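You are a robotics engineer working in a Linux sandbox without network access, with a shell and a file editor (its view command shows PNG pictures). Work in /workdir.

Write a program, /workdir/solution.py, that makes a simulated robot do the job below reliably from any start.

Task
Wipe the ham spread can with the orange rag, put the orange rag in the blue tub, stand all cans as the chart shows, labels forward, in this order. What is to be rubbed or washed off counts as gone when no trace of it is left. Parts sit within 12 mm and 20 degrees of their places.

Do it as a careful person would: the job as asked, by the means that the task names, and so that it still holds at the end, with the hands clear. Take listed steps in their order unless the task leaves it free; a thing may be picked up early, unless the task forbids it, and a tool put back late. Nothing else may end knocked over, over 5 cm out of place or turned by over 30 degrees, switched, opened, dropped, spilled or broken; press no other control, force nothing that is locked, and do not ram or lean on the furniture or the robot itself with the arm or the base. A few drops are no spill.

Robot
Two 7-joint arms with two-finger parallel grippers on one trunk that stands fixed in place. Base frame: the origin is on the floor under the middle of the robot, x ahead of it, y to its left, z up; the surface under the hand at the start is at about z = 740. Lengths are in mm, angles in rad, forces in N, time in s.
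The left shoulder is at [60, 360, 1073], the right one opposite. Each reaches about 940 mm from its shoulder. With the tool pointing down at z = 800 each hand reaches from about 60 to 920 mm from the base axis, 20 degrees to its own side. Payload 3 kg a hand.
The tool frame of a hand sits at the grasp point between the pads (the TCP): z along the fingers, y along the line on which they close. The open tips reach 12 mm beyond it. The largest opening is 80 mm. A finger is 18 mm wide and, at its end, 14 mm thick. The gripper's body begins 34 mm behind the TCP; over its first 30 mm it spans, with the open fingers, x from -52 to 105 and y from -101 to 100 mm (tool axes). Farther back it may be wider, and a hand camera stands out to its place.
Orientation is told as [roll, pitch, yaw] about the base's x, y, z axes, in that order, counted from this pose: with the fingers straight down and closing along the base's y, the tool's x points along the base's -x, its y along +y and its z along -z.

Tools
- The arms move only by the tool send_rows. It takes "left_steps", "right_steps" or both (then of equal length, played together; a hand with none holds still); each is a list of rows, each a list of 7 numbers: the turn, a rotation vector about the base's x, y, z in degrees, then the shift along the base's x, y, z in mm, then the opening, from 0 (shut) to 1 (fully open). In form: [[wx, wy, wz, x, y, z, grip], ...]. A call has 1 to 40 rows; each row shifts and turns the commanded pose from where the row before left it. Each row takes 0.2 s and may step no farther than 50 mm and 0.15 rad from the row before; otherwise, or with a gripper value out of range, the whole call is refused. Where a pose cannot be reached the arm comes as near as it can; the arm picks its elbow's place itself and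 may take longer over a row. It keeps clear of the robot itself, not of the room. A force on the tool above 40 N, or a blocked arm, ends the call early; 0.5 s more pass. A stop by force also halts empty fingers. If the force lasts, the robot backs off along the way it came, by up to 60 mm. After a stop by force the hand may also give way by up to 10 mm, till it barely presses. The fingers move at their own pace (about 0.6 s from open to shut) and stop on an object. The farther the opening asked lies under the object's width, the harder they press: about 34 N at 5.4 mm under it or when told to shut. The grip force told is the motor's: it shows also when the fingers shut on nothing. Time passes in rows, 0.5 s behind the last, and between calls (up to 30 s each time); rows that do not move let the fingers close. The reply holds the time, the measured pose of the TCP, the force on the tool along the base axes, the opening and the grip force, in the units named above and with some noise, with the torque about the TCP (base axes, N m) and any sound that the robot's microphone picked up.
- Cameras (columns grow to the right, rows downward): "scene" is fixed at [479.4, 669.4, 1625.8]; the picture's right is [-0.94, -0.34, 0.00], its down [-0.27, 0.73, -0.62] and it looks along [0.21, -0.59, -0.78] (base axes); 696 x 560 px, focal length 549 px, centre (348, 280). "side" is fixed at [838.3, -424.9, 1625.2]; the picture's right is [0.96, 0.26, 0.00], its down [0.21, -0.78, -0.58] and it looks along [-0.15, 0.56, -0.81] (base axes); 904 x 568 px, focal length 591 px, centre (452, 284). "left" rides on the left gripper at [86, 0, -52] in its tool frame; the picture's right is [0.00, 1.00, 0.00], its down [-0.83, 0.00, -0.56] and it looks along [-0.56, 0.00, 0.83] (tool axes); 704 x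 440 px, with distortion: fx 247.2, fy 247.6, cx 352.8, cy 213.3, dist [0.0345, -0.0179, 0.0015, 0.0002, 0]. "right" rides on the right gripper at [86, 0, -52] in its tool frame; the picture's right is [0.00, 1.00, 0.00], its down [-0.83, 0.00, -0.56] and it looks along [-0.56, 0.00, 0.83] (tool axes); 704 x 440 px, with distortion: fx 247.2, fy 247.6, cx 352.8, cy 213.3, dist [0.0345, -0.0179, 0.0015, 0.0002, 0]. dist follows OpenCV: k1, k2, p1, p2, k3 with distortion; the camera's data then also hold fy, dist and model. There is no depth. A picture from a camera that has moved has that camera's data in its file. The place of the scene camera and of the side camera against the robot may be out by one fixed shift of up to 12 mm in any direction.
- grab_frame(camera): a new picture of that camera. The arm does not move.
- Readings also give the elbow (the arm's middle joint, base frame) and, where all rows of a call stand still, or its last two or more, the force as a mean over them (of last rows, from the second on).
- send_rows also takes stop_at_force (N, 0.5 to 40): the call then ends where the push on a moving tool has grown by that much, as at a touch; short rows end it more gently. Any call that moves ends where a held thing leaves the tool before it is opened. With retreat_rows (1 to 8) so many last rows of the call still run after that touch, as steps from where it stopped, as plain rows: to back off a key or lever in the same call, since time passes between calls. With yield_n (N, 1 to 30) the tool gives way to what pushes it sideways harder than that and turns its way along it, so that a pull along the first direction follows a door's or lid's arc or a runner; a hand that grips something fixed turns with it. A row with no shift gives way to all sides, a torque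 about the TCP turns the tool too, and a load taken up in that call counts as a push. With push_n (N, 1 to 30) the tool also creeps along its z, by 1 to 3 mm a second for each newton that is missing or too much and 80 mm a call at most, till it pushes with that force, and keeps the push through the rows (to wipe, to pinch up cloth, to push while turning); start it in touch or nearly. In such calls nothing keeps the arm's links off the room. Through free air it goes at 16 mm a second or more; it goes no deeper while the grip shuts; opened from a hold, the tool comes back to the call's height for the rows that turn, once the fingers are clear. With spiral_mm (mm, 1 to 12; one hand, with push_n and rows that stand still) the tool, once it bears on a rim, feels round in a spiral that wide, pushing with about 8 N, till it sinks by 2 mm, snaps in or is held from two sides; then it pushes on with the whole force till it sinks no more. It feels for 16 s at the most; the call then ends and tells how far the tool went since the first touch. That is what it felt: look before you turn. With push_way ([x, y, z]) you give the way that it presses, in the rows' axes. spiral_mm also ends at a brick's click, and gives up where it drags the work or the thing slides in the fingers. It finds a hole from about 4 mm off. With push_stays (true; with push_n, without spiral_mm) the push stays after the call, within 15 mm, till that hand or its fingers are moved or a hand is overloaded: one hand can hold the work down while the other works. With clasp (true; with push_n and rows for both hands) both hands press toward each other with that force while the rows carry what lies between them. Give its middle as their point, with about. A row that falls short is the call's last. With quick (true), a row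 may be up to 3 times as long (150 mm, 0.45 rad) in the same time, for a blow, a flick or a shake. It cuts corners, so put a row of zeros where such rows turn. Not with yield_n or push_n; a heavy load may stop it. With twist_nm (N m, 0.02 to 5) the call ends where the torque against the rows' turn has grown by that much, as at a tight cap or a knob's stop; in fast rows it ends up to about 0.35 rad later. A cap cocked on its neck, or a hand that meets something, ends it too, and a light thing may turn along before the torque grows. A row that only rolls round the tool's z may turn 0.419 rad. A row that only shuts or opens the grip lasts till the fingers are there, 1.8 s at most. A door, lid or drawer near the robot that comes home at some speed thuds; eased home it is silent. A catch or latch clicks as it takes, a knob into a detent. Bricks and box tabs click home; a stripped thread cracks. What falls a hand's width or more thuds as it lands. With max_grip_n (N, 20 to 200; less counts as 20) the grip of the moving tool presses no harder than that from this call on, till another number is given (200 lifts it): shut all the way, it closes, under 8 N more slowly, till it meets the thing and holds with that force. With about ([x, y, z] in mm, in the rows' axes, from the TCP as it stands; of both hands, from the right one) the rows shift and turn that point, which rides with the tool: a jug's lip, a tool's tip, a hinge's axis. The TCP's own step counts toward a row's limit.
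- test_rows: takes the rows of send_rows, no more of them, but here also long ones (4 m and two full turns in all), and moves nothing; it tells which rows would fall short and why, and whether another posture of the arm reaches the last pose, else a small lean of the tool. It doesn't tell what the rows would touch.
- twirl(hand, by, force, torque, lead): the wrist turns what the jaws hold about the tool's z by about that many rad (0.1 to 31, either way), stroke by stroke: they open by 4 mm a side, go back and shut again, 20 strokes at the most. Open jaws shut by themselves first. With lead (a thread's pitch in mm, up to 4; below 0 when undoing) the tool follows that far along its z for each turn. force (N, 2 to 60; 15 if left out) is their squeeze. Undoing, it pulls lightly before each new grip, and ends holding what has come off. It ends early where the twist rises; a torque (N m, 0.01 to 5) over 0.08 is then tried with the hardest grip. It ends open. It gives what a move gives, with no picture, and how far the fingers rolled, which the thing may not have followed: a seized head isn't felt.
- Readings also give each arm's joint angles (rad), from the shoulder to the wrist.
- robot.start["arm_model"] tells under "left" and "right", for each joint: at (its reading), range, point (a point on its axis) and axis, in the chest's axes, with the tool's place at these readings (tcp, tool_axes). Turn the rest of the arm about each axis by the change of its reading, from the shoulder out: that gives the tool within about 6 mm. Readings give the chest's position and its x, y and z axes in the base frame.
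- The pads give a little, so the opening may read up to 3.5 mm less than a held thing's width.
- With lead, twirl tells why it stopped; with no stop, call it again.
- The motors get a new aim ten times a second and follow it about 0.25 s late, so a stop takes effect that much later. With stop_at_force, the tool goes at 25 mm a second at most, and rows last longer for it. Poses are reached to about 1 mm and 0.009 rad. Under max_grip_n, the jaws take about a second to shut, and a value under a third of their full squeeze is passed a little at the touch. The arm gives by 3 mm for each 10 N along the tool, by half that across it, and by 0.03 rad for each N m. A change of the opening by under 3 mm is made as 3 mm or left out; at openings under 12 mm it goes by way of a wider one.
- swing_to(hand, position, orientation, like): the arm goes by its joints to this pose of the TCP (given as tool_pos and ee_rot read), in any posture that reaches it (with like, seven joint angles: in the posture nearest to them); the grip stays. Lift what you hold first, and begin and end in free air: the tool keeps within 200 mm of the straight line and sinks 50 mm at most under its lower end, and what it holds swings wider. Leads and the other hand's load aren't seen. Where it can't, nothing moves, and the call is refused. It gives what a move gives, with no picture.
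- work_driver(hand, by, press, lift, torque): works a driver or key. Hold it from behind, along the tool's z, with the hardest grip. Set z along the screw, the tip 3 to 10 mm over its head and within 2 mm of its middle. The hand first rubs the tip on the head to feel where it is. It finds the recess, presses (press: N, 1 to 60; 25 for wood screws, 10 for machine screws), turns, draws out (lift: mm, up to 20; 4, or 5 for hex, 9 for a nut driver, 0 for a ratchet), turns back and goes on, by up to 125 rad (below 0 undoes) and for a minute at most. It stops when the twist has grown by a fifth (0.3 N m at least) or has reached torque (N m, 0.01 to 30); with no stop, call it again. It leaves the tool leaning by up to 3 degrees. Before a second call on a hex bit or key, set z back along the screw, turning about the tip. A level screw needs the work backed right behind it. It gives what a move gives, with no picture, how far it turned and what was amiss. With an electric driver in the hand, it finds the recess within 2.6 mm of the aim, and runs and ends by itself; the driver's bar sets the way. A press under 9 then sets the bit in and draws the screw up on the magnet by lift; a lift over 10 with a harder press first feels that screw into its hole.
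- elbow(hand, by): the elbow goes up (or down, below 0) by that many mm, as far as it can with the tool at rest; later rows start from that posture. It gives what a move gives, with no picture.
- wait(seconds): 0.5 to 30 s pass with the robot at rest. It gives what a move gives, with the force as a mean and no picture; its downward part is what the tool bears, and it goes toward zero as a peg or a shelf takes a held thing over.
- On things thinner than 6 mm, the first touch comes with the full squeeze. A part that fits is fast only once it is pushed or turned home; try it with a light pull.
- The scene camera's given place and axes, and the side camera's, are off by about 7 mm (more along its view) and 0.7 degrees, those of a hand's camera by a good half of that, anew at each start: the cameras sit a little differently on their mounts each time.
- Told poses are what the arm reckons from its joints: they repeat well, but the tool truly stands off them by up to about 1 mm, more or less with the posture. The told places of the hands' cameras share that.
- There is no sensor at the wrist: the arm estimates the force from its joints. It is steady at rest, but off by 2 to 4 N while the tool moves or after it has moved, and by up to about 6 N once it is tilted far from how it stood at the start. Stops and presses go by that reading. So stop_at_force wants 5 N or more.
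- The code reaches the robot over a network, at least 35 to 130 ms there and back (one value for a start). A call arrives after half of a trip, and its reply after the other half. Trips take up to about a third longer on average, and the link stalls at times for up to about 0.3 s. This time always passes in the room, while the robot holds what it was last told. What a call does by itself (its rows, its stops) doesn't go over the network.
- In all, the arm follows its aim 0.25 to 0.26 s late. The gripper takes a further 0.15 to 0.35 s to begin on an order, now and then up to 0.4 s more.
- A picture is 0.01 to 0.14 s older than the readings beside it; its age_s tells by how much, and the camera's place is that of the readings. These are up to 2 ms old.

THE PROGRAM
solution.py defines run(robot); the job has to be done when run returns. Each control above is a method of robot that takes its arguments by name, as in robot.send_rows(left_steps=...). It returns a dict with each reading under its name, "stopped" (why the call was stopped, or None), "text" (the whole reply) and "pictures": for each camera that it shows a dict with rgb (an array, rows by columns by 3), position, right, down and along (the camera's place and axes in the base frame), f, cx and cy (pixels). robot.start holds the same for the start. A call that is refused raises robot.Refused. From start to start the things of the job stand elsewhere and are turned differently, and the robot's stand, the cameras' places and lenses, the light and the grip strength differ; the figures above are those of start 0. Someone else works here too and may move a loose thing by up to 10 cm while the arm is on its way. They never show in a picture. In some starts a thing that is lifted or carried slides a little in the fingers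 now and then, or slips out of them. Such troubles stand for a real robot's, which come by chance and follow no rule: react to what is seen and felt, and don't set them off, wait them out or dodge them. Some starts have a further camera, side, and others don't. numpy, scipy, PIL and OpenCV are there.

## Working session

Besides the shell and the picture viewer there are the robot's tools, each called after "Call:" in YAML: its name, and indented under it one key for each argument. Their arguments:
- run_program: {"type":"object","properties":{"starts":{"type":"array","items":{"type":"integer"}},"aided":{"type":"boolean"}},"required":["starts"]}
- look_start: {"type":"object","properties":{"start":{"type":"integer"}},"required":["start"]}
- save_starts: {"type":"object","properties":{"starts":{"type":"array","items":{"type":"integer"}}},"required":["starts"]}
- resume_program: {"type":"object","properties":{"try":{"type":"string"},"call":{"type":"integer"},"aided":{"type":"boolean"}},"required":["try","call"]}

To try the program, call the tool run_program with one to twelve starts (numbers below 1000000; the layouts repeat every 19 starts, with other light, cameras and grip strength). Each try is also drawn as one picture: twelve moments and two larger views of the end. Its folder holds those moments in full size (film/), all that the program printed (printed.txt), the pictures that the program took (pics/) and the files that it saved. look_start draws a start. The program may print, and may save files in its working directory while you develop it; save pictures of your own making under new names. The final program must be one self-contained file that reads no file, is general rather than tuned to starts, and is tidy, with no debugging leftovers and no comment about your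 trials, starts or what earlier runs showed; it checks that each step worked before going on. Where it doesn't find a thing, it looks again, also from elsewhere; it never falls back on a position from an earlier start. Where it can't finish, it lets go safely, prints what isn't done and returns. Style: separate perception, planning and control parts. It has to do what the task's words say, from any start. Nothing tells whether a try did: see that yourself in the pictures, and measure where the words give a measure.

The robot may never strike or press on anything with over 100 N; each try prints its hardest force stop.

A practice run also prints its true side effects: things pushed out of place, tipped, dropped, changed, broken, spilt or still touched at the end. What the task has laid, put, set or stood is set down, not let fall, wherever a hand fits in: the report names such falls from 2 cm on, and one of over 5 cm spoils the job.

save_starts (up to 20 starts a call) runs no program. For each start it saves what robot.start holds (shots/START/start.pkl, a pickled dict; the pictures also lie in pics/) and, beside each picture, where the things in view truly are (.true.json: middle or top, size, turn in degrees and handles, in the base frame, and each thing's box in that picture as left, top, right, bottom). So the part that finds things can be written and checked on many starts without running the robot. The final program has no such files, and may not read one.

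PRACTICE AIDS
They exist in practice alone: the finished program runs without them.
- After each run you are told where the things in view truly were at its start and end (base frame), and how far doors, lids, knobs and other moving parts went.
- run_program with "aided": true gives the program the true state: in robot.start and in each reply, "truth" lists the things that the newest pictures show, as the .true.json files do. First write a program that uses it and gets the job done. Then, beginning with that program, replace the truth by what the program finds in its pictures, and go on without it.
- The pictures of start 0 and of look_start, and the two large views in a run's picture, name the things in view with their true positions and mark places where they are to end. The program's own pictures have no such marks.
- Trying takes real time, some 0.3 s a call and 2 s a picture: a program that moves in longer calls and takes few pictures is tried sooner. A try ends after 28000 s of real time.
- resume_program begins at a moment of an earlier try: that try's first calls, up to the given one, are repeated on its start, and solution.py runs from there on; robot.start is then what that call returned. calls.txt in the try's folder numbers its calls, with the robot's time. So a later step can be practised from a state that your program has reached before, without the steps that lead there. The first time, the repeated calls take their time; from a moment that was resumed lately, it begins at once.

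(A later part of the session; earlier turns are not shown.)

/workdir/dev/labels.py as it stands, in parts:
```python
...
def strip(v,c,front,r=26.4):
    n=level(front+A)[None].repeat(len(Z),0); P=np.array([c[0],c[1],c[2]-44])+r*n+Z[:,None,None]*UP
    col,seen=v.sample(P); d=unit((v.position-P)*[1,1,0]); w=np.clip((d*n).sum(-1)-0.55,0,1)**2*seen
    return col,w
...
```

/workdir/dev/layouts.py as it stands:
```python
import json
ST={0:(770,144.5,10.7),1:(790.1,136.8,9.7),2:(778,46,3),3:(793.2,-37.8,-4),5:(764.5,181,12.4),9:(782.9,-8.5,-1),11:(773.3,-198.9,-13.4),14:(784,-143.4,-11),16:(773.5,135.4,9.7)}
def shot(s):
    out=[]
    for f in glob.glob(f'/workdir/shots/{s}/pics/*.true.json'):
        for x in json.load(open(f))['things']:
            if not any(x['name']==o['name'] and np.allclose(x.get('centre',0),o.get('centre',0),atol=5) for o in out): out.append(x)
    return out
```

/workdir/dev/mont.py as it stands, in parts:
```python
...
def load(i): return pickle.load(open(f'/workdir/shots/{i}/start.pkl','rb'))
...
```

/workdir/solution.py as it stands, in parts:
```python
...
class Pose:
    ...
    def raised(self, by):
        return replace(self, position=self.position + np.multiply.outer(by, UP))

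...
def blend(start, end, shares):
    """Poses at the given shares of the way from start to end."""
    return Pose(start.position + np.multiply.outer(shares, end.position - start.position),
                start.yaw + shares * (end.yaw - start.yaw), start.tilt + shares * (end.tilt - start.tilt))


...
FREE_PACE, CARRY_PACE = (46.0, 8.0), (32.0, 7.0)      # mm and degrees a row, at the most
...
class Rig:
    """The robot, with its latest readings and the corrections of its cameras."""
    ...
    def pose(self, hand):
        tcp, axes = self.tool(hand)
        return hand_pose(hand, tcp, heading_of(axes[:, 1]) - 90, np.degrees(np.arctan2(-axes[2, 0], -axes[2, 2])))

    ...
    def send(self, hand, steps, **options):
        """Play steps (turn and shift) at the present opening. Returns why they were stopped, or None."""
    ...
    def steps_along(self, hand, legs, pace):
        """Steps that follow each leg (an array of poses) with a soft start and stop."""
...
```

```bash
cd /workdir && tail -22 runs/008_start3/log.txt | cut -c1-260; echo; tail -22 runs/008_start25/log.txt | cut -c1-260; python3 - <<'E'
import pickle,glob
f=sorted(glob.glob('/workdir/shots/*/start.pkl'))[0]
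d=pickle.load(open(f,'rb'))
import json
print(d['arm_model'])
E
```

```text
MISHAP the left hand fell short by 51 mm and 17 degrees
MISHAP the left hand fell short by 473 mm and 32 degrees
Traceback (most recent call last):
  File "solution.py", line 1956, in run
    try: _run(robot)
         ~~~~^^^^^^^
  File "solution.py", line 1902, in run
    Job(robot).run()
    ~~~~~~~~~~~~~~^^
  File "solution.py", line 1896, in run
    worker.park(hand)
    ~~~~~~~~~~~^^^^^^
  File "solution.py", line 1488, in park
    self.go(hand, hand_pose(hand, PARKED * [1, SIDE[hand], 1], 0.0, 0.0))
    ~~~~~~~^^^^^^^^^^^^^^^^^^^^^^^^^^^^^^^^^^^^^^^^^^^^^^^^^^^^^^^^^^^^^^
  File "solution.py", line 1484, in go
    self.rig.follow(hand, legs, CARRY_PACE if hand in self.held or hand == self.rag_hand else FREE_PACE)
    ~~~~~~~~~~~~~~~^^^^^^^^^^^^^^^^^^^^^^^^^^^^^^^^^^^^^^^^^^^^^^^^^^^^^^^^^^^^^^^^^^^^^^^^^^^^^^^^^^^^^
  File "solution.py", line 1413, in follow
    raise Mishap(f"the {hand} hand fell short by {distance:.0f} mm and {angle:.0f} degrees")
<run_path>.Mishap: the left hand fell short by 473 mm and 32 degrees


MISHAP the right hand fell short by 63 mm and 1 degrees
MISHAP the right hand fell short by 471 mm and 26 degrees
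Traceback (most recent call last):
  File "solution.py", line 1956, in run
    try: _run(robot)
         ~~~~^^^^^^^
  File "solution.py", line 1902, in run
    Job(robot).run()
    ~~~~~~~~~~~~~~^^
  File "solution.py", line 1896, in run
    worker.park(hand)
    ~~~~~~~~~~~^^^^^^
  File "solution.py", line 1488, in park
    self.go(hand, hand_pose(hand, PARKED * [1, SIDE[hand], 1], 0.0, 0.0))
    ~~~~~~~^^^^^^^^^^^^^^^^^^^^^^^^^^^^^^^^^^^^^^^^^^^^^^^^^^^^^^^^^^^^^^
  File "solution.py", line 1484, in go
    self.rig.follow(hand, legs, CARRY_PACE if hand in self.held or hand == self.rag_hand else FREE_PACE)
    ~~~~~~~~~~~~~~~^^^^^^^^^^^^^^^^^^^^^^^^^^^^^^^^^^^^^^^^^^^^^^^^^^^^^^^^^^^^^^^^^^^^^^^^^^^^^^^^^^^^^
  File "solution.py", line 1413, in follow
    raise Mishap(f"the {hand} hand fell short by {distance:.0f} mm and {angle:.0f} degrees")
<run_path>.Mishap: the right hand fell short by 471 mm and 26 degrees

{'left': {'at': [0.09931, -0.28728, 0.09023, 2.20732, 0.02775, 1.2226, 0.17541], 'range': [[-2.86234, 2.86234], [-1.72788, 1.72788], [-2.86234, 2.86234], [0.10472, 3.03687], [-2.86234, 2.86234], [-0.57596, 3.12414], [-3.64774, 2.07694]], 'point': [[60.0, 360.0, 0.0], [60.0, 360.0, 0.0], [-29.1, 368.9, 303.0], [48.6, 353.7, 326.3], [431.1, 283.1, 272.0], [431.1, 283.1, 272.0], [517.5, 267.7, 164.9]], 'axis': [[0.0, 0.0, -1.0], [0.0992, 0.9951, 0.0], [0.282, -0.0281, -0.959], [0.1848, 0.9824, 0.0255], [-0.9247, 0.165, 0.3431], [0.1755, 0.9845, -0.0006], [0.0022, 0.0002, 1.0]], 'slides': [False, False, False, False, False, False, False], 'tcp': [517.3, 267.6, 64.9], 'tool_axes': [[-1.0, 0.0009, 0.0022], [0.0009, 1.0, -0.0002], [-0.0022, -0.0002, -1.0]]}, 'right': {'at': [0.23946, 0.21223, 0.0932, 1.65579, -0.02077, 1.27479, 0.33615], 'range': [[-2.86234, 2.86234],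 [-1.72788, 1.72788], [-2.86234, 2.86234], [0.10472, 3.03687], [-2.86234, 2.86234], [-0.57596, 3.12414], [-3.64774, 2.07694]], 'point': [[60.0, -360.0, 0.0], [60.0, -360.0, 0.0], [124.7, -344.2, 308.9], [200.8, -317.7, 291.6], [570.8, -190.1, 258.4], [570.8, -190.1, 258.4], [653.9, -161.1, 151.4]], 'axis': [[0.0, 0.0, 1.0], [-0.2371, 0.9715, 0.0], [0.2046, 0.0499, 0.9776], [-0.3244, 0.9457, 0.0196], [0.9028, 0.3158, -0.2919], [-0.3303, 0.9439, -0.0003], [-0.0001, -0.0004, -1.0]], 'slides': [False, False, False, False, False, False, False], 'tcp': [653.9, -161.1, 51.4], 'tool_axes': [[-1.0, -0.0004, 0.0001], [-0.0004, 1.0, -0.0004], [-0.0001, -0.0004, -1.0]]}}
```

```bash
cd /workdir && python3 - <<'E'
import pickle,numpy as np
for s in (3,25,7):
    P=pickle.load(open(f'/workdir/runs/008_start{s}/pics.pkl','rb'))
    print('==',s,len(P))
    for h in ('left','right')[:1 if s!=25 else 2][-1:]:
        last=None
        for i,p in enumerate(P):
            st=p['state']; q=np.array(st[h+'_joint angles'])
            if last is None or np.abs(q-last).max()>0.25:
                print(i,h[0],p['tag'][:6],np.round(st[h+'_tool_pos']).astype(int),np.round(q,1),np.round(st[h+'_elbow']).astype(int))
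                last=q
E
```

```text
== 3 64
0 l survey [ 560  251 1010] [ 0.3 -0.  -0.   2.3 -0.   0.9  0.2] [ 131  345 1391]
1 l survey [619 380 980] [ 0.1  0.1 -0.2  2.3  0.3  0.6 -1. ] [ 167  363 1382]
2 l survey [ 700  330 1000] [ 0.1  0.3 -0.1  1.8  0.   1.  -1.7] [ 244  346 1342]
3 l survey [ 690  200 1000] [ 0.1  0.3  0.1  2.  -0.2  0.7 -2.7] [ 221  328 1355]
4 l survey [679  40 981] [ 0.5  0.5 -0.1  1.7  0.1  0.8 -0.4] [ 247  257 1320]
5 l survey [641 120 969] [ 0.6  0.4 -0.3  1.8  0.3  1.1  0.7] [ 237  263 1330]
6 l survey [ 690  160 1000] [ 0.7  0.4 -0.4  1.7  0.2  1.1  1.4] [ 239  258 1327]
7 l survey [ 450  421 1061] [ 0.5 -0.6 -0.6  2.6 -0.4  1.1  0.1] [ -15  459 1375]
31 l survey [ 552  237 1009] [ 0.8 -0.1 -0.5  2.3 -0.   0.9  0.2] [ 128  351 1392]
32 l survey [632 326 980] [ 0.6  0.1 -0.5  2.2  0.4  0.7 -1.1] [ 178  335 1377]
33 l survey [ 726  318 1000] [ 0.5  0.5 -0.5  1.7  0.2  1.1 -1.8] [ 263  300 1322]
34 l survey [ 676  167 1000] [ 0.6  0.3 -0.3  2.  -0.   0.6 -2.8] [ 206  292 1357]
35 l survey [711  -4 979] [ 0.9  0.7 -0.5  1.5  0.4  0.9 -0.6] [ 253  192 1275]
36 l survey [645 115 970] [ 1.   0.6 -0.8  1.7  0.5  1.2  0.6] [ 224  207 1310]
37 l survey [688 108 999] [ 1.1  0.7 -0.9  1.6  0.6  1.2  1.2] [ 223  182 1293]
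38 l pick [ 449  421 1060] [ 0.9 -0.8 -0.9  2.5 -0.7  1.3  0.4] [  -7  558 1324]
46 l pick [767 305 874] [ 2.4 -1.2 -2.   1.5 -1.1  1.2 -1.6] [ 340  500 1167]
48 l look_a [737  87 871] [ 2.8 -1.1 -2.1  1.3 -1.   1.2 -0.2] [ 371  380 1170]
50 l pick [ 450  420 1060] [ 1.  -0.9 -1.   2.5 -0.8  1.3  0.5] [   1  586 1301]
62 l pick [683 221 874] [ 2.4 -1.  -2.   1.8 -1.   1.1 -0.2] [ 320  494 1218]
== 25 54
0 r survey [ 450 -420 1060] [-0.  -0.5 -0.1  2.6 -0.1  1.  -0.1] [  -7 -365 1393]
7 r survey [ 560 -250 1009] [ 0.1 -0.   0.1  2.3  0.   0.9  0.2] [ 131 -343 1391]
8 r survey [ 619 -380  980] [-0.   0.1 -0.   2.3  0.3  0.6 -1. ] [ 166 -366 1382]
9 r survey [ 700 -329 1000] [-0.   0.3  0.1  1.8 -0.   1.  -1.7] [ 244 -356 1343]
10 r survey [ 690 -201  999] [ 0.   0.3  0.3  2.  -0.3  0.7 -2.6] [ 224 -337 1355]
11 r survey [679 -40 981] [ 0.4  0.5  0.1  1.7  0.   0.8 -0.3] [ 253 -270 1321]
12 r survey [ 641 -120  969] [ 0.5  0.4 -0.2  1.8  0.2  1.1  0.8] [ 241 -275 1331]
13 r survey [ 690 -161  999] [ 0.6  0.4 -0.3  1.7  0.2  1.   1.4] [ 242 -271 1329]
14 r study_ [ 450 -420 1061] [ 0.4 -0.5 -0.5  2.6 -0.3  1.1  0.1] [ -13 -434 1383]
15 r take_r [605 114 890] [ 0.8  0.7 -0.1  1.4  0.1  1.   0.8] [ 256 -167 1250]
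17 r take_r [594 112 891] [ 0.9  0.7 -0.2  1.5  0.2  0.9  1.3] [ 241 -161 1258]
18 r peer_a [ 789 -344  998] [ 0.2  0.8 -0.2  1.   0.2  1.5 -0. ] [ 345 -334 1230]
21 r lay_ra [621 -78 931] [ 0.5  0.6 -0.1  1.6  0.2  1.3  0.3] [ 274 -248 1293]
22 r lay_ra [700 -77 930] [ 0.4  0.9 -0.1  1.1  0.2  1.5  0.3] [ 329 -241 1215]
23 r take_r [ 450 -420 1060] [ 0.3 -0.5 -0.4  2.6 -0.2  1.1  0. ] [ -11 -413 1387]
27 r lid_is [ 714 -221  887] [ 0.4  0.7 -0.2  1.5  0.2  1.1 -0.1] [ 309 -277 1268]
28 r pick [ 643 -305  874] [ 0.3  0.4 -0.2  2.1  0.1  0.7 -0.8] [ 255 -323 1333]
30 r look_a [728  14 872] [ 0.5  0.9  0.   1.2 -0.   1.  -0.9] [ 325 -215 1197]
32 r pick [ 724 -220  874] [ 0.3  0.6 -0.1  1.7  0.1  0.8 -0.8] [ 304 -298 1281]
34 r look_a [732 -64 872] [ 0.5  0.8 -0.1  1.4  0.1  1.  -0.3] [ 317 -236 1232]
36 r pick [ 450 -419 1060] [ 0.2 -0.5 -0.4  2.6 -0.2  1.   0. ] [ -13 -408 1388]
40 r pick [ 809 -301  874] [ 0.1  0.9 -0.2  1.2  0.4  1.2 -2. ] [ 361 -331 1198]
42 r look_a [720  95 872] [ 1.   1.2 -0.6  0.9  0.4  1.1  1.1] [ 282 -129 1137]
44 r pick [ 450 -420 1060] [ 0.8 -0.7 -0.9  2.5 -0.6  1.2  0.3] [ -10 -529 1344]
52 r pick [ 726 -303  874] [ 2.4 -1.  -2.1  1.7 -0.9  1.1 -1. ] [ 316 -498 1221]
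== 7 92
0 l survey [ 560  250 1010] [ 0.2 -0.   0.   2.3  0.   0.9  0.2] [ 130  344 1392]
1 l survey [619 380 980] [ 0.   0.1 -0.1  2.3  0.3  0.6 -1. ] [ 167  364 1382]
2 l survey [ 700  330 1000] [ 0.   0.3  0.   1.8  0.   1.  -1.7] [ 245  352 1342]
3 l survey [ 690  200 1001] [ 0.1  0.3  0.2  2.  -0.2  0.7 -2.6] [ 222  333 1355]
4 l survey [680  40 979] [ 0.5  0.5 -0.   1.7  0.1  0.8 -0.4] [ 250  261 1320]
5 l survey [640 120 970] [ 0.6  0.4 -0.2  1.8  0.2  1.1  0.7] [ 239  271 1332]
6 l survey [ 690  160 1000] [ 0.6  0.4 -0.4  1.7  0.2  1.1  1.4] [ 241  266 1328]
7 l survey [ 449  420 1060] [ 0.5 -0.5 -0.6  2.6 -0.3  1.1  0.1] [ -14  445 1379]
14 l study_ [ 801   -5 1109] [ 0.8  0.6 -0.4  1.4 -0.5  0.4  1. ] [ 254  210 1288]
15 l take_r [ 450  420 1060] [ 0.4 -0.5 -0.6  2.6 -0.3  1.1  0.1] [ -13  442 1381]
26 l pick [727 365 874] [ 0.4  0.7 -0.4  1.7  0.3  0.8 -2.1] [ 306  300 1279]
28 l look_a [734 133 872] [ 0.8  0.8 -0.6  1.5  0.5  1.  -0.8] [ 292  200 1238]
30 l pick [ 451  420 1060] [ 0.7 -0.6 -0.8  2.5 -0.5  1.1  0.2] [ -12  489 1364]
38 l pick [668 263 874] [ 0.8  0.6 -0.7  1.9  0.5  0.8 -0.9] [ 256  233 1301]
40 l look_a [798 134 894] [ 0.6  1.  -0.6  1.1  0.5  1.2 -0.5] [ 332  214 1180]
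42 l pick [ 450  420 1061] [ 0.7 -0.7 -0.8  2.5 -0.5  1.2  0.3] [ -12  501 1359]
46 l pick [647 345 873] [ 0.8  0.5 -0.7  2.2  0.6  0.4 -0.2] [ 240  256 1325]
48 l look_a [800  55 894] [ 0.7  1.  -0.4  1.2  0.5  0.9 -0.5] [ 321  204 1193]
50 l pick [828 307 880] [ 0.2  0.9 -0.3  1.2  0.5  1.  -1.4] [ 356  318 1206]
52 l look_a [803 -24 899] [ 0.6  1.1 -0.3  0.8  0.4  1.  -0.3] [ 334  194 1137]
54 l pick [807 388 874] [ 0.3  1.  -0.4  1.2  0.2  1.2 -1.2] [ 361  311 1190]
56 l look_a [863 136 916] [ 0.3  1.1  0.   0.9 -0.1  1.  -3. ] [ 365  277 1156]
58 l pick [ 450  419 1060] [ 0.2 -0.5 -0.4  2.6 -0.2  1.1  0. ] [ -11  405 1389]
62 l pick [ 629 -263  875] [ 0.7  1.   0.1  1.2 -0.1  0.4 -0.1] [ 285  147 1177]
64 l look_a [863  58 916] [ 0.6  1.  -0.3  1.1 -0.   0.6  0.6] [ 336  214 1170]
66 l pick [749 285 874] [ 0.   0.7  0.1  1.6 -0.1  0.9 -0.8] [ 320  342 1270]
68 l look_a [623  84 850] [ 0.4  0.5  0.1  1.9 -0.1  0.7 -0.1] [ 275  271 1302]
70 l pick [ 450  420 1060] [ 0.  -0.5 -0.1  2.6 -0.1  1.  -0.1] [  -9  372 1392]
83 l survey [ 558  280 1010] [ 0.1 -0.1  0.   2.3  0.   0.9  0.2] [ 125  349 1393]
84 l survey [639 368 980] [-0.   0.1 -0.   2.2  0.3  0.6 -1. ] [ 182  364 1376]
85 l survey [ 733  362 1000] [-0.   0.4  0.   1.6 -0.   1.1 -1.7] [ 270  363 1323]
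86 l survey [ 681  209 1000] [ 0.   0.2  0.3  2.  -0.2  0.7 -2.6] [ 215  338 1360]
87 l survey [718  38 980] [ 0.4  0.6  0.   1.5  0.1  0.9 -0.4] [ 276  257 1295]
88 l survey [652 157 970] [ 0.5  0.4 -0.2  1.8  0.2  1.1  0.7] [ 243  283 1332]
89 l survey [694 151 999] [ 0.6  0.4 -0.3  1.7  0.2  1.1  1.4] [ 246  265 1324]
90 l survey [690  52 945] [ 0.6  0.5 -0.1  1.9 -0.1  0.5  0.4] [ 245  248 1317]
91 l survey [727 144 960] [ 0.3  0.5  0.   1.8  0.   0.6 -0.1] [ 265  295 1319]
```

```bash
cd /workdir && grep -n "" runs/008_start3/calls.txt | awk -F: 'NR<4 || (NR>165 && NR<215)' | cut -c1-110; grep -h "stop_at_force': 5.0" runs/008_start{7,11,0}/log.txt | cut -c1-130 | head -40
```

```text
1:1 1.6 s send_rows
2:2 3.6 s send_rows
3:3 3.7 s grab_frame
166:166 353.8 s grab_frame
167:167 355.1 s send_rows
168:168 357.7 s send_rows
169:169 359.4 s send_rows
170:170 359.4 s grab_frame
171:171 364.0 s send_rows
172:172 364.1 s grab_frame
173:173 365.5 s send_rows
174:174 366.9 s send_rows
175:175 368.6 s send_rows
176:176 369.9 s send_rows
177:177 371.5 s send_rows
178:178 371.6 s grab_frame
179:179 375.2 s send_rows
180:180 378.6 s send_rows
181:181 378.7 s grab_frame
182:182 380.1 s send_rows
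183:183 382.6 s send_rows
184:184 384.3 s send_rows
185:185 384.4 s grab_frame
186:186 390.6 s send_rows
187:187 390.7 s grab_frame
188:188 392.4 s send_rows
189:189 393.7 s send_rows
190:190 395.4 s send_rows
191:191 396.9 s send_rows
192:192 398.5 s send_rows
193:193 398.6 s grab_frame
194:194 403.9 s send_rows
195:195 405.0 s send_rows
196:196 407.8 s send_rows
197:197 407.9 s grab_frame
198:198 409.2 s send_rows
199:199 411.8 s send_rows
200:200 413.5 s send_rows
201:201 413.6 s grab_frame
202:202 417.1 s send_rows
203:203 418.3 s send_rows
204:204 419.4 s send_rows
205:205 420.4 s send_rows
206:206 421.2 s send_rows
207:207 422.0 s send_rows
208:208 422.8 s send_rows
209:209 423.7 s send_rows
210:210 424.5 s send_rows
211:211 425.3 s send_rows
212:212 426.1 s send_rows
213:213 427.1 s send_rows
  send right 7 {'stop_at_force': 5.0} 117.5 [712.7, -257.2, 853.9] F [-0.4, -0.6, 3.0] gap 7.8 stopped in row 6 (right hand): the 
  send right 6 {'stop_at_force': 5.0} 191.8 [738.3, -25.4, 829.5] F [-1.4, -1.5, -1.9] gap 53.6 stopped in row 6 (right hand): the
  send left 6 {'stop_at_force': 5.0} 220.2 [734.5, 132.1, 830.4] F [-0.2, -0.5, -0.7] gap 53.4 stopped in row 6 (left hand): the f
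  send right 6 {'stop_at_force': 5.0} 246.4 [740.9, -105.0, 830.0] F [0.1, -0.6, -1.0] gap 53.4 stopped in row 6 (right hand): the
  send right 6 {'stop_at_force': 5.0} 272.9 [736.0, 53.2, 835.6] F [-0.4, -0.5, -0.4] gap 53.6 stopped in row 6 (right hand): the 
  send left 6 {'stop_at_force': 5.0} 300.4 [798.4, 133.6, 852.6] F [-0.2, -1.1, -1.3] gap 53.4 stopped in row 6 (left hand): the f
  send right 6 {'stop_at_force': 5.0} 330.2 [804.0, -103.5, 852.5] F [-0.9, -2.5, 0.9] gap 53.6 stopped in row 6 (right hand): the
  send left 6 {'stop_at_force': 5.0} 358.3 [802.3, 54.8, 851.3] F [-2.3, -0.8, 0.7] gap 53.4 stopped in row 6 (left hand): the for
  send left 6 {'stop_at_force': 5.0} 382.1 [803.6, -25.1, 856.9] F [-0.8, -1.4, -0.1] gap 53.4 stopped in row 6 (left hand): the f
  send left 6 {'stop_at_force': 5.0} 409.8 [862.6, 136.4, 873.2] F [-0.1, -0.3, -1.1] gap 53.4 stopped in row 6 (left hand): the f
  send right 6 {'stop_at_force': 5.0} 438.9 [869.2, -101.7, 874.4] F [0.1, -1.4, 0.1] gap 53.6 stopped in row 6 (right hand): the 
  send left 6 {'stop_at_force': 5.0} 475.2 [863.7, 56.4, 873.7] F [0.1, 0.2, -1.5] gap 53.6 stopped in row 6 (left hand): the forc
  send left 6 {'stop_at_force': 5.0} 502.0 [624.1, 83.3, 809.3] F [-0.7, 1.2, -1.7] gap 53.4 stopped in row 5 (left hand): the for
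  send right 6 {'stop_at_force': 5.0} 535.3 [868.4, -23.3, 882.6] F [-0.2, -4.1, 1.9] gap 53.4 stopped in row 6 (right hand): the 
  send right 7 {'stop_at_force': 5.0} 109.7 [703.6, -461.8, 856.9] F [-0.6, -1.5, 2.2] gap 8.9 stopped in row 5 (right hand): the 
  send right 6 {'stop_at_force': 5.0} 186.9 [739.7, -67.9, 830.4] F [-0.3, 0.3, -2.4] gap 53.3 stopped in row 6 (right hand): the 
  send right 6 {'stop_at_force': 5.0} 210.9 [684.7, -298.7, 830.4] F [-0.4, 1.5, -0.9] gap 53.3 stopped in row 6 (right hand): the
  send right 6 {'stop_at_force': 5.0} 237.7 [701.7, -222.0, 835.6] F [-0.9, 0.1, -1.4] gap 53.5 stopped in row 5 (right hand): the
  send left 6 {'stop_at_force': 5.0} 267.1 [721.1, -146.8, 830.6] F [-1.4, -0.3, -0.3] gap 53.5 stopped in row 6 (left hand): the 
  send right 6 {'stop_at_force': 5.0} 297.1 [746.3, -315.3, 853.0] F [-1.2, -0.7, 0.8] gap 53.3 stopped in row 6 (right hand): the
  send right 6 {'stop_at_force': 5.0} 323.9 [801.0, -83.1, 852.3] F [-1.1, 2.3, -1.8] gap 53.5 stopped in row 6 (right hand): the 
  send right 6 {'stop_at_force': 5.0} 350.3 [783.6, -160.5, 852.2] F [1.1, -0.8, -2.4] gap 53.5 stopped in row 6 (right hand): the
  send left 6 {'stop_at_force': 5.0} 382.2 [617.0, -83.8, 813.1] F [-2.0, 0.3, -1.0] gap 53.5 stopped in row 5 (left hand): the fo
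  send right 6 {'stop_at_force': 5.0} 409.9 [764.8, -236.3, 852.5] F [0.3, 1.3, -1.2] gap 53.5 stopped in row 5 (right hand): the 
  send right 6 {'stop_at_force': 5.0} 434.6 [809.1, -329.4, 873.6] F [0.1, -2.1, -1.6] gap 53.3 stopped in row 6 (right hand): the
  send right 6 {'stop_at_force': 5.0} 460.5 [845.8, -174.6, 873.5] F [0.4, -0.3, 0.0] gap 53.3 stopped in row 5 (right hand): the 
  send right 6 {'stop_at_force': 5.0} 485.0 [827.8, -251.4, 874.4] F [0.2, 0.4, 0.0] gap 53.5 stopped in row 6 (right hand): the f
  send left 6 {'stop_at_force': 5.0} 515.2 [679.1, 81.0, 812.8] F [-0.3, 1.1, -2.1] gap 53.5 stopped in row 6 (left hand): the for
  send right 6 {'stop_at_force': 5.0} 543.3 [864.4, -98.0, 879.4] F [-0.6, 2.5, 0.2] gap 53.5 stopped in row 6 (right hand): the f
  send right 7 {'stop_at_force': 5.0} 118.4 [746.7, -110.9, 857.1] F [0.8, -0.2, 1.2] gap 8.1 stopped in row 6 (right hand): the f
  send right 6 {'stop_at_force': 5.0} 200.3 [729.1, 17.5, 830.2] F [0.9, -0.5, -0.8] gap 53.3 stopped in row 6 (right hand): the f
  send left 6 {'stop_at_force': 5.0} 230.0 [684.7, 251.9, 830.3] F [-0.1, 0.8, 0.0] gap 53.6 stopped in row 6 (left hand): the for
  send right 6 {'stop_at_force': 5.0} 257.4 [714.2, 95.1, 830.2] F [0.9, -0.9, -0.9] gap 53.3 stopped in row 6 (right hand): the f
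  send right 6 {'stop_at_force': 5.0} 287.0 [580.6, 183.3, 808.1] F [0.8, -0.6, -2.8] gap 53.6 stopped in row 6 (right hand): the 
  send left 6 {'stop_at_force': 5.0} 396.8 [701.0, 171.9, 835.3] F [-0.2, 0.4, -0.9] gap 53.3 stopped in row 5 (left hand): the fo
  send left 6 {'stop_at_force': 5.0} 400.8 [697.1, 171.9, 834.8] F [0.2, 0.4, -1.3] gap 53.3 stopped in row 4 (left hand): the for
  send left 6 {'stop_at_force': 5.0} 404.9 [703.2, 171.9, 834.7] F [0.1, -0.2, -0.3] gap 53.3 stopped in row 5 (left hand): the fo
  send left 6 {'stop_at_force': 5.0} 412.2 [700.6, 172.1, 835.1] F [-0.2, 0.0, -1.4] gap 53.3 stopped in row 5 (left hand): the fo
  send left 6 {'stop_at_force': 5.0} 416.5 [697.3, 171.2, 834.9] F [0.1, 0.2, -0.6] gap 53.3 stopped in row 5 (left hand): the for
  send left 6 {'stop_at_force': 5.0} 420.7 [703.4, 173.0, 834.5] F [-0.1, 1.0, 0.3] gap 53.3 stopped in row 5 (left hand): the for
```

```bash
cd /workdir && cat src/*.py > solution.py && cat >> solution.py <<'E'


def run(robot):
    rig=Rig(robot)
    def show(tag,h):
        r=rig.readings; print(tag,r['time_s'],r[h+'_tool_pos'],r[h+'_ee_rot'],r[h+'_joint angles'],r[h+'_elbow'],r['stopped'],[l for l in r['text'].split('\n') if not l.startswith(('left','right','chest','time')) and l.strip()])
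    show('s','left'); show('s','right')
    rig.readings=robot.elbow(hand='right',by=150); show('elbow','right')
    rig.readings=robot.elbow(hand='right',by=150); show('elbow','right')
    p=rig.pose('left')
    rig.send('left',rig.steps_along('left',[blend(p,p.raised(80.0),np.linspace(0,1,2))],FREE_PACE)); show('up','left')
    try:
        rig.readings=robot.swing_to(hand='left',position=[450,420,1060],orientation=[0,0,0],like=[-0.15,-0.5,0,2.6,0,1.0,-0.15]); show('swing','left')
    except robot.Refused as e: print('refused',e)
    rig.readings=robot.elbow(hand='left',by=150); show('elbow','left')
    try:
        rig.readings=robot.swing_to(hand='left',position=[450,420,1060],orientation=[0,0,0],like=[-0.15,-0.5,0,2.6,0,1.0,-0.15]); show('swing','left')
    except robot.Refused as e: print('refused',e)
E
ls runs | tail -8
```

```text
007_start14
007_start5
008_start0
008_start11
008_start14
008_start25
008_start3
008_start7
```

Call:
resume_program:
  try: "008_start3"
  call: 202
  aided: true

```text
start 3: the program ran to its end; ended at 428 s after 6 calls; force stops 0; side effects: none; picture: runs/009_start3/film.png
truly, at the start (base frame, mm): ham spread can middle [778.0, -328.0, 788.0], turned -56.0 degrees; orange rag middle [616.0, 46.0, 750.0], its own corners [[631.0, 149.0, 749.0], [685.0, 56.0, 743.0], [574.0, -51.0, 754.0], [675.0, 6.0, 752.0]], 54% lying open; rag tub top [603.0, -128.0, 744.0], turned -90.0 degrees; cream corn can middle [849.0, 305.0, 788.0], turned 20.0 degrees; tomato paste can middle [766.0, 305.0, 788.0], turned -160.0 degrees; herring can middle [683.0, 305.0, 788.0], turned -55.0 degrees; herring can middle [849.0, 221.0, 788.0], turned -135.0 degrees; coconut cream can middle [766.0, 221.0, 788.0],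 turned -75.0 degrees; chicken loaf can middle [683.0, 221.0, 788.0], turned -110.0 degrees; coconut cream can middle [856.0, -301.0, 788.0], turned -61.0 degrees; cream corn can middle [700.0, -356.0, 788.0], turned -131.0 degrees; tomato paste can middle [884.0, -380.0, 788.0], turned 79.0 degrees; herring can middle [806.0, -407.0, 788.0], turned 9.0 degrees; tomato paste can middle [727.0, -435.0, 788.0], turned -106.0 degrees; blue tub middle [603.0, -128.0, 760.0], turned -90.0 degrees
truly, at the end (base frame, mm): ham spread can middle [722.0, -152.0, 806.0], turned -94.0 degrees; orange rag middle [599.0, -133.0, 762.0], its own corners [[576.0, -198.0, 748.0], [558.0, -114.0, 747.0], [605.0, -67.0, 750.0], [571.0, -71.0, 756.0]], 32% lying open; rag tub top [603.0, -128.0, 744.0], turned -90.0 degrees; cream corn can middle [849.0, 305.0, 788.0], turned 20.0 degrees; tomato paste can middle [733.0, 83.0, 806.0], turned -95.0 degrees; herring can middle [683.0, 305.0, 788.0], turned -55.0 degrees; herring can middle [849.0, 221.0, 788.0], turned -135.0 degrees; coconut cream can middle [766.0, 221.0, 788.0], turned -75.0 degrees; chicken loaf can middle [808.0, 110.0, 828.0], turned -62.0 degrees; coconut cream can middle [856.0, -301.0, 788.0], turned -61.0 degrees; cream corn can middle [700.0, -356.0, 788.0], turned -131.0 degrees; tomato paste can middle [732.0, 6.0, 806.0], turned -93.0 degrees; herring can middle [785.0, -156.0, 828.0], turned -94.0 degrees; tomato paste can middle [727.0, -74.0, 806.0], turned -94.0 degrees
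s 417.1 [782.9, 104.2, 929.9] [0.0, -0.002, -0.716] [2.859, -1.405, -1.656, 1.045, -1.386, 1.58, 0.04] [382.9, 369.0, 1117.8] None []
s 417.1 [450.7, -419.3, 1059.5] [0.004, -0.004, 0.005] [0.51, -0.562, -0.616, 2.555, -0.353, 1.082, 0.133] [-14.0, -455.9, 1375.9] None []
elbow 418.4 [450.6, -419.2, 1059.4] [0.004, -0.004, 0.005] [0.129, -0.475, -0.267, 2.567, -0.136, 1.035, -0.045] [-10.1, -391.1, 1389.8] None []
elbow 419.3 [450.5, -419.4, 1059.5] [0.004, -0.005, 0.005] [0.131, -0.475, -0.269, 2.567, -0.138, 1.035, -0.045] [-10.1, -391.1, 1389.8] None []
up 420.9 [782.5, 105.5, 944.6] [-0.002, -0.005, -0.717] [2.852, -1.445, -1.555, 1.044, -1.47, 1.641, 0.042] [384.1, 369.9, 1114.0] None []
swing 426.5 [449.8, 420.3, 1059.9] [-0.003, -0.002, 0.0] [-0.108, -0.459, -0.044, 2.567, -0.019, 1.031, -0.138] [-6.0, 357.1, 1393.1] None []
elbow 427.4 [449.8, 420.2, 1060.2] [-0.003, -0.002, 0.0] [-0.106, -0.459, -0.045, 2.567, -0.019, 1.031, -0.136] [-6.0, 357.1, 1393.1] None []
swing 428.1 [449.8, 420.2, 1060.2] [-0.003, -0.002, 0.0] [-0.106, -0.459, -0.045, 2.567, -0.019, 1.031, -0.136] [-6.0, 357.1, 1393.1] None []
```

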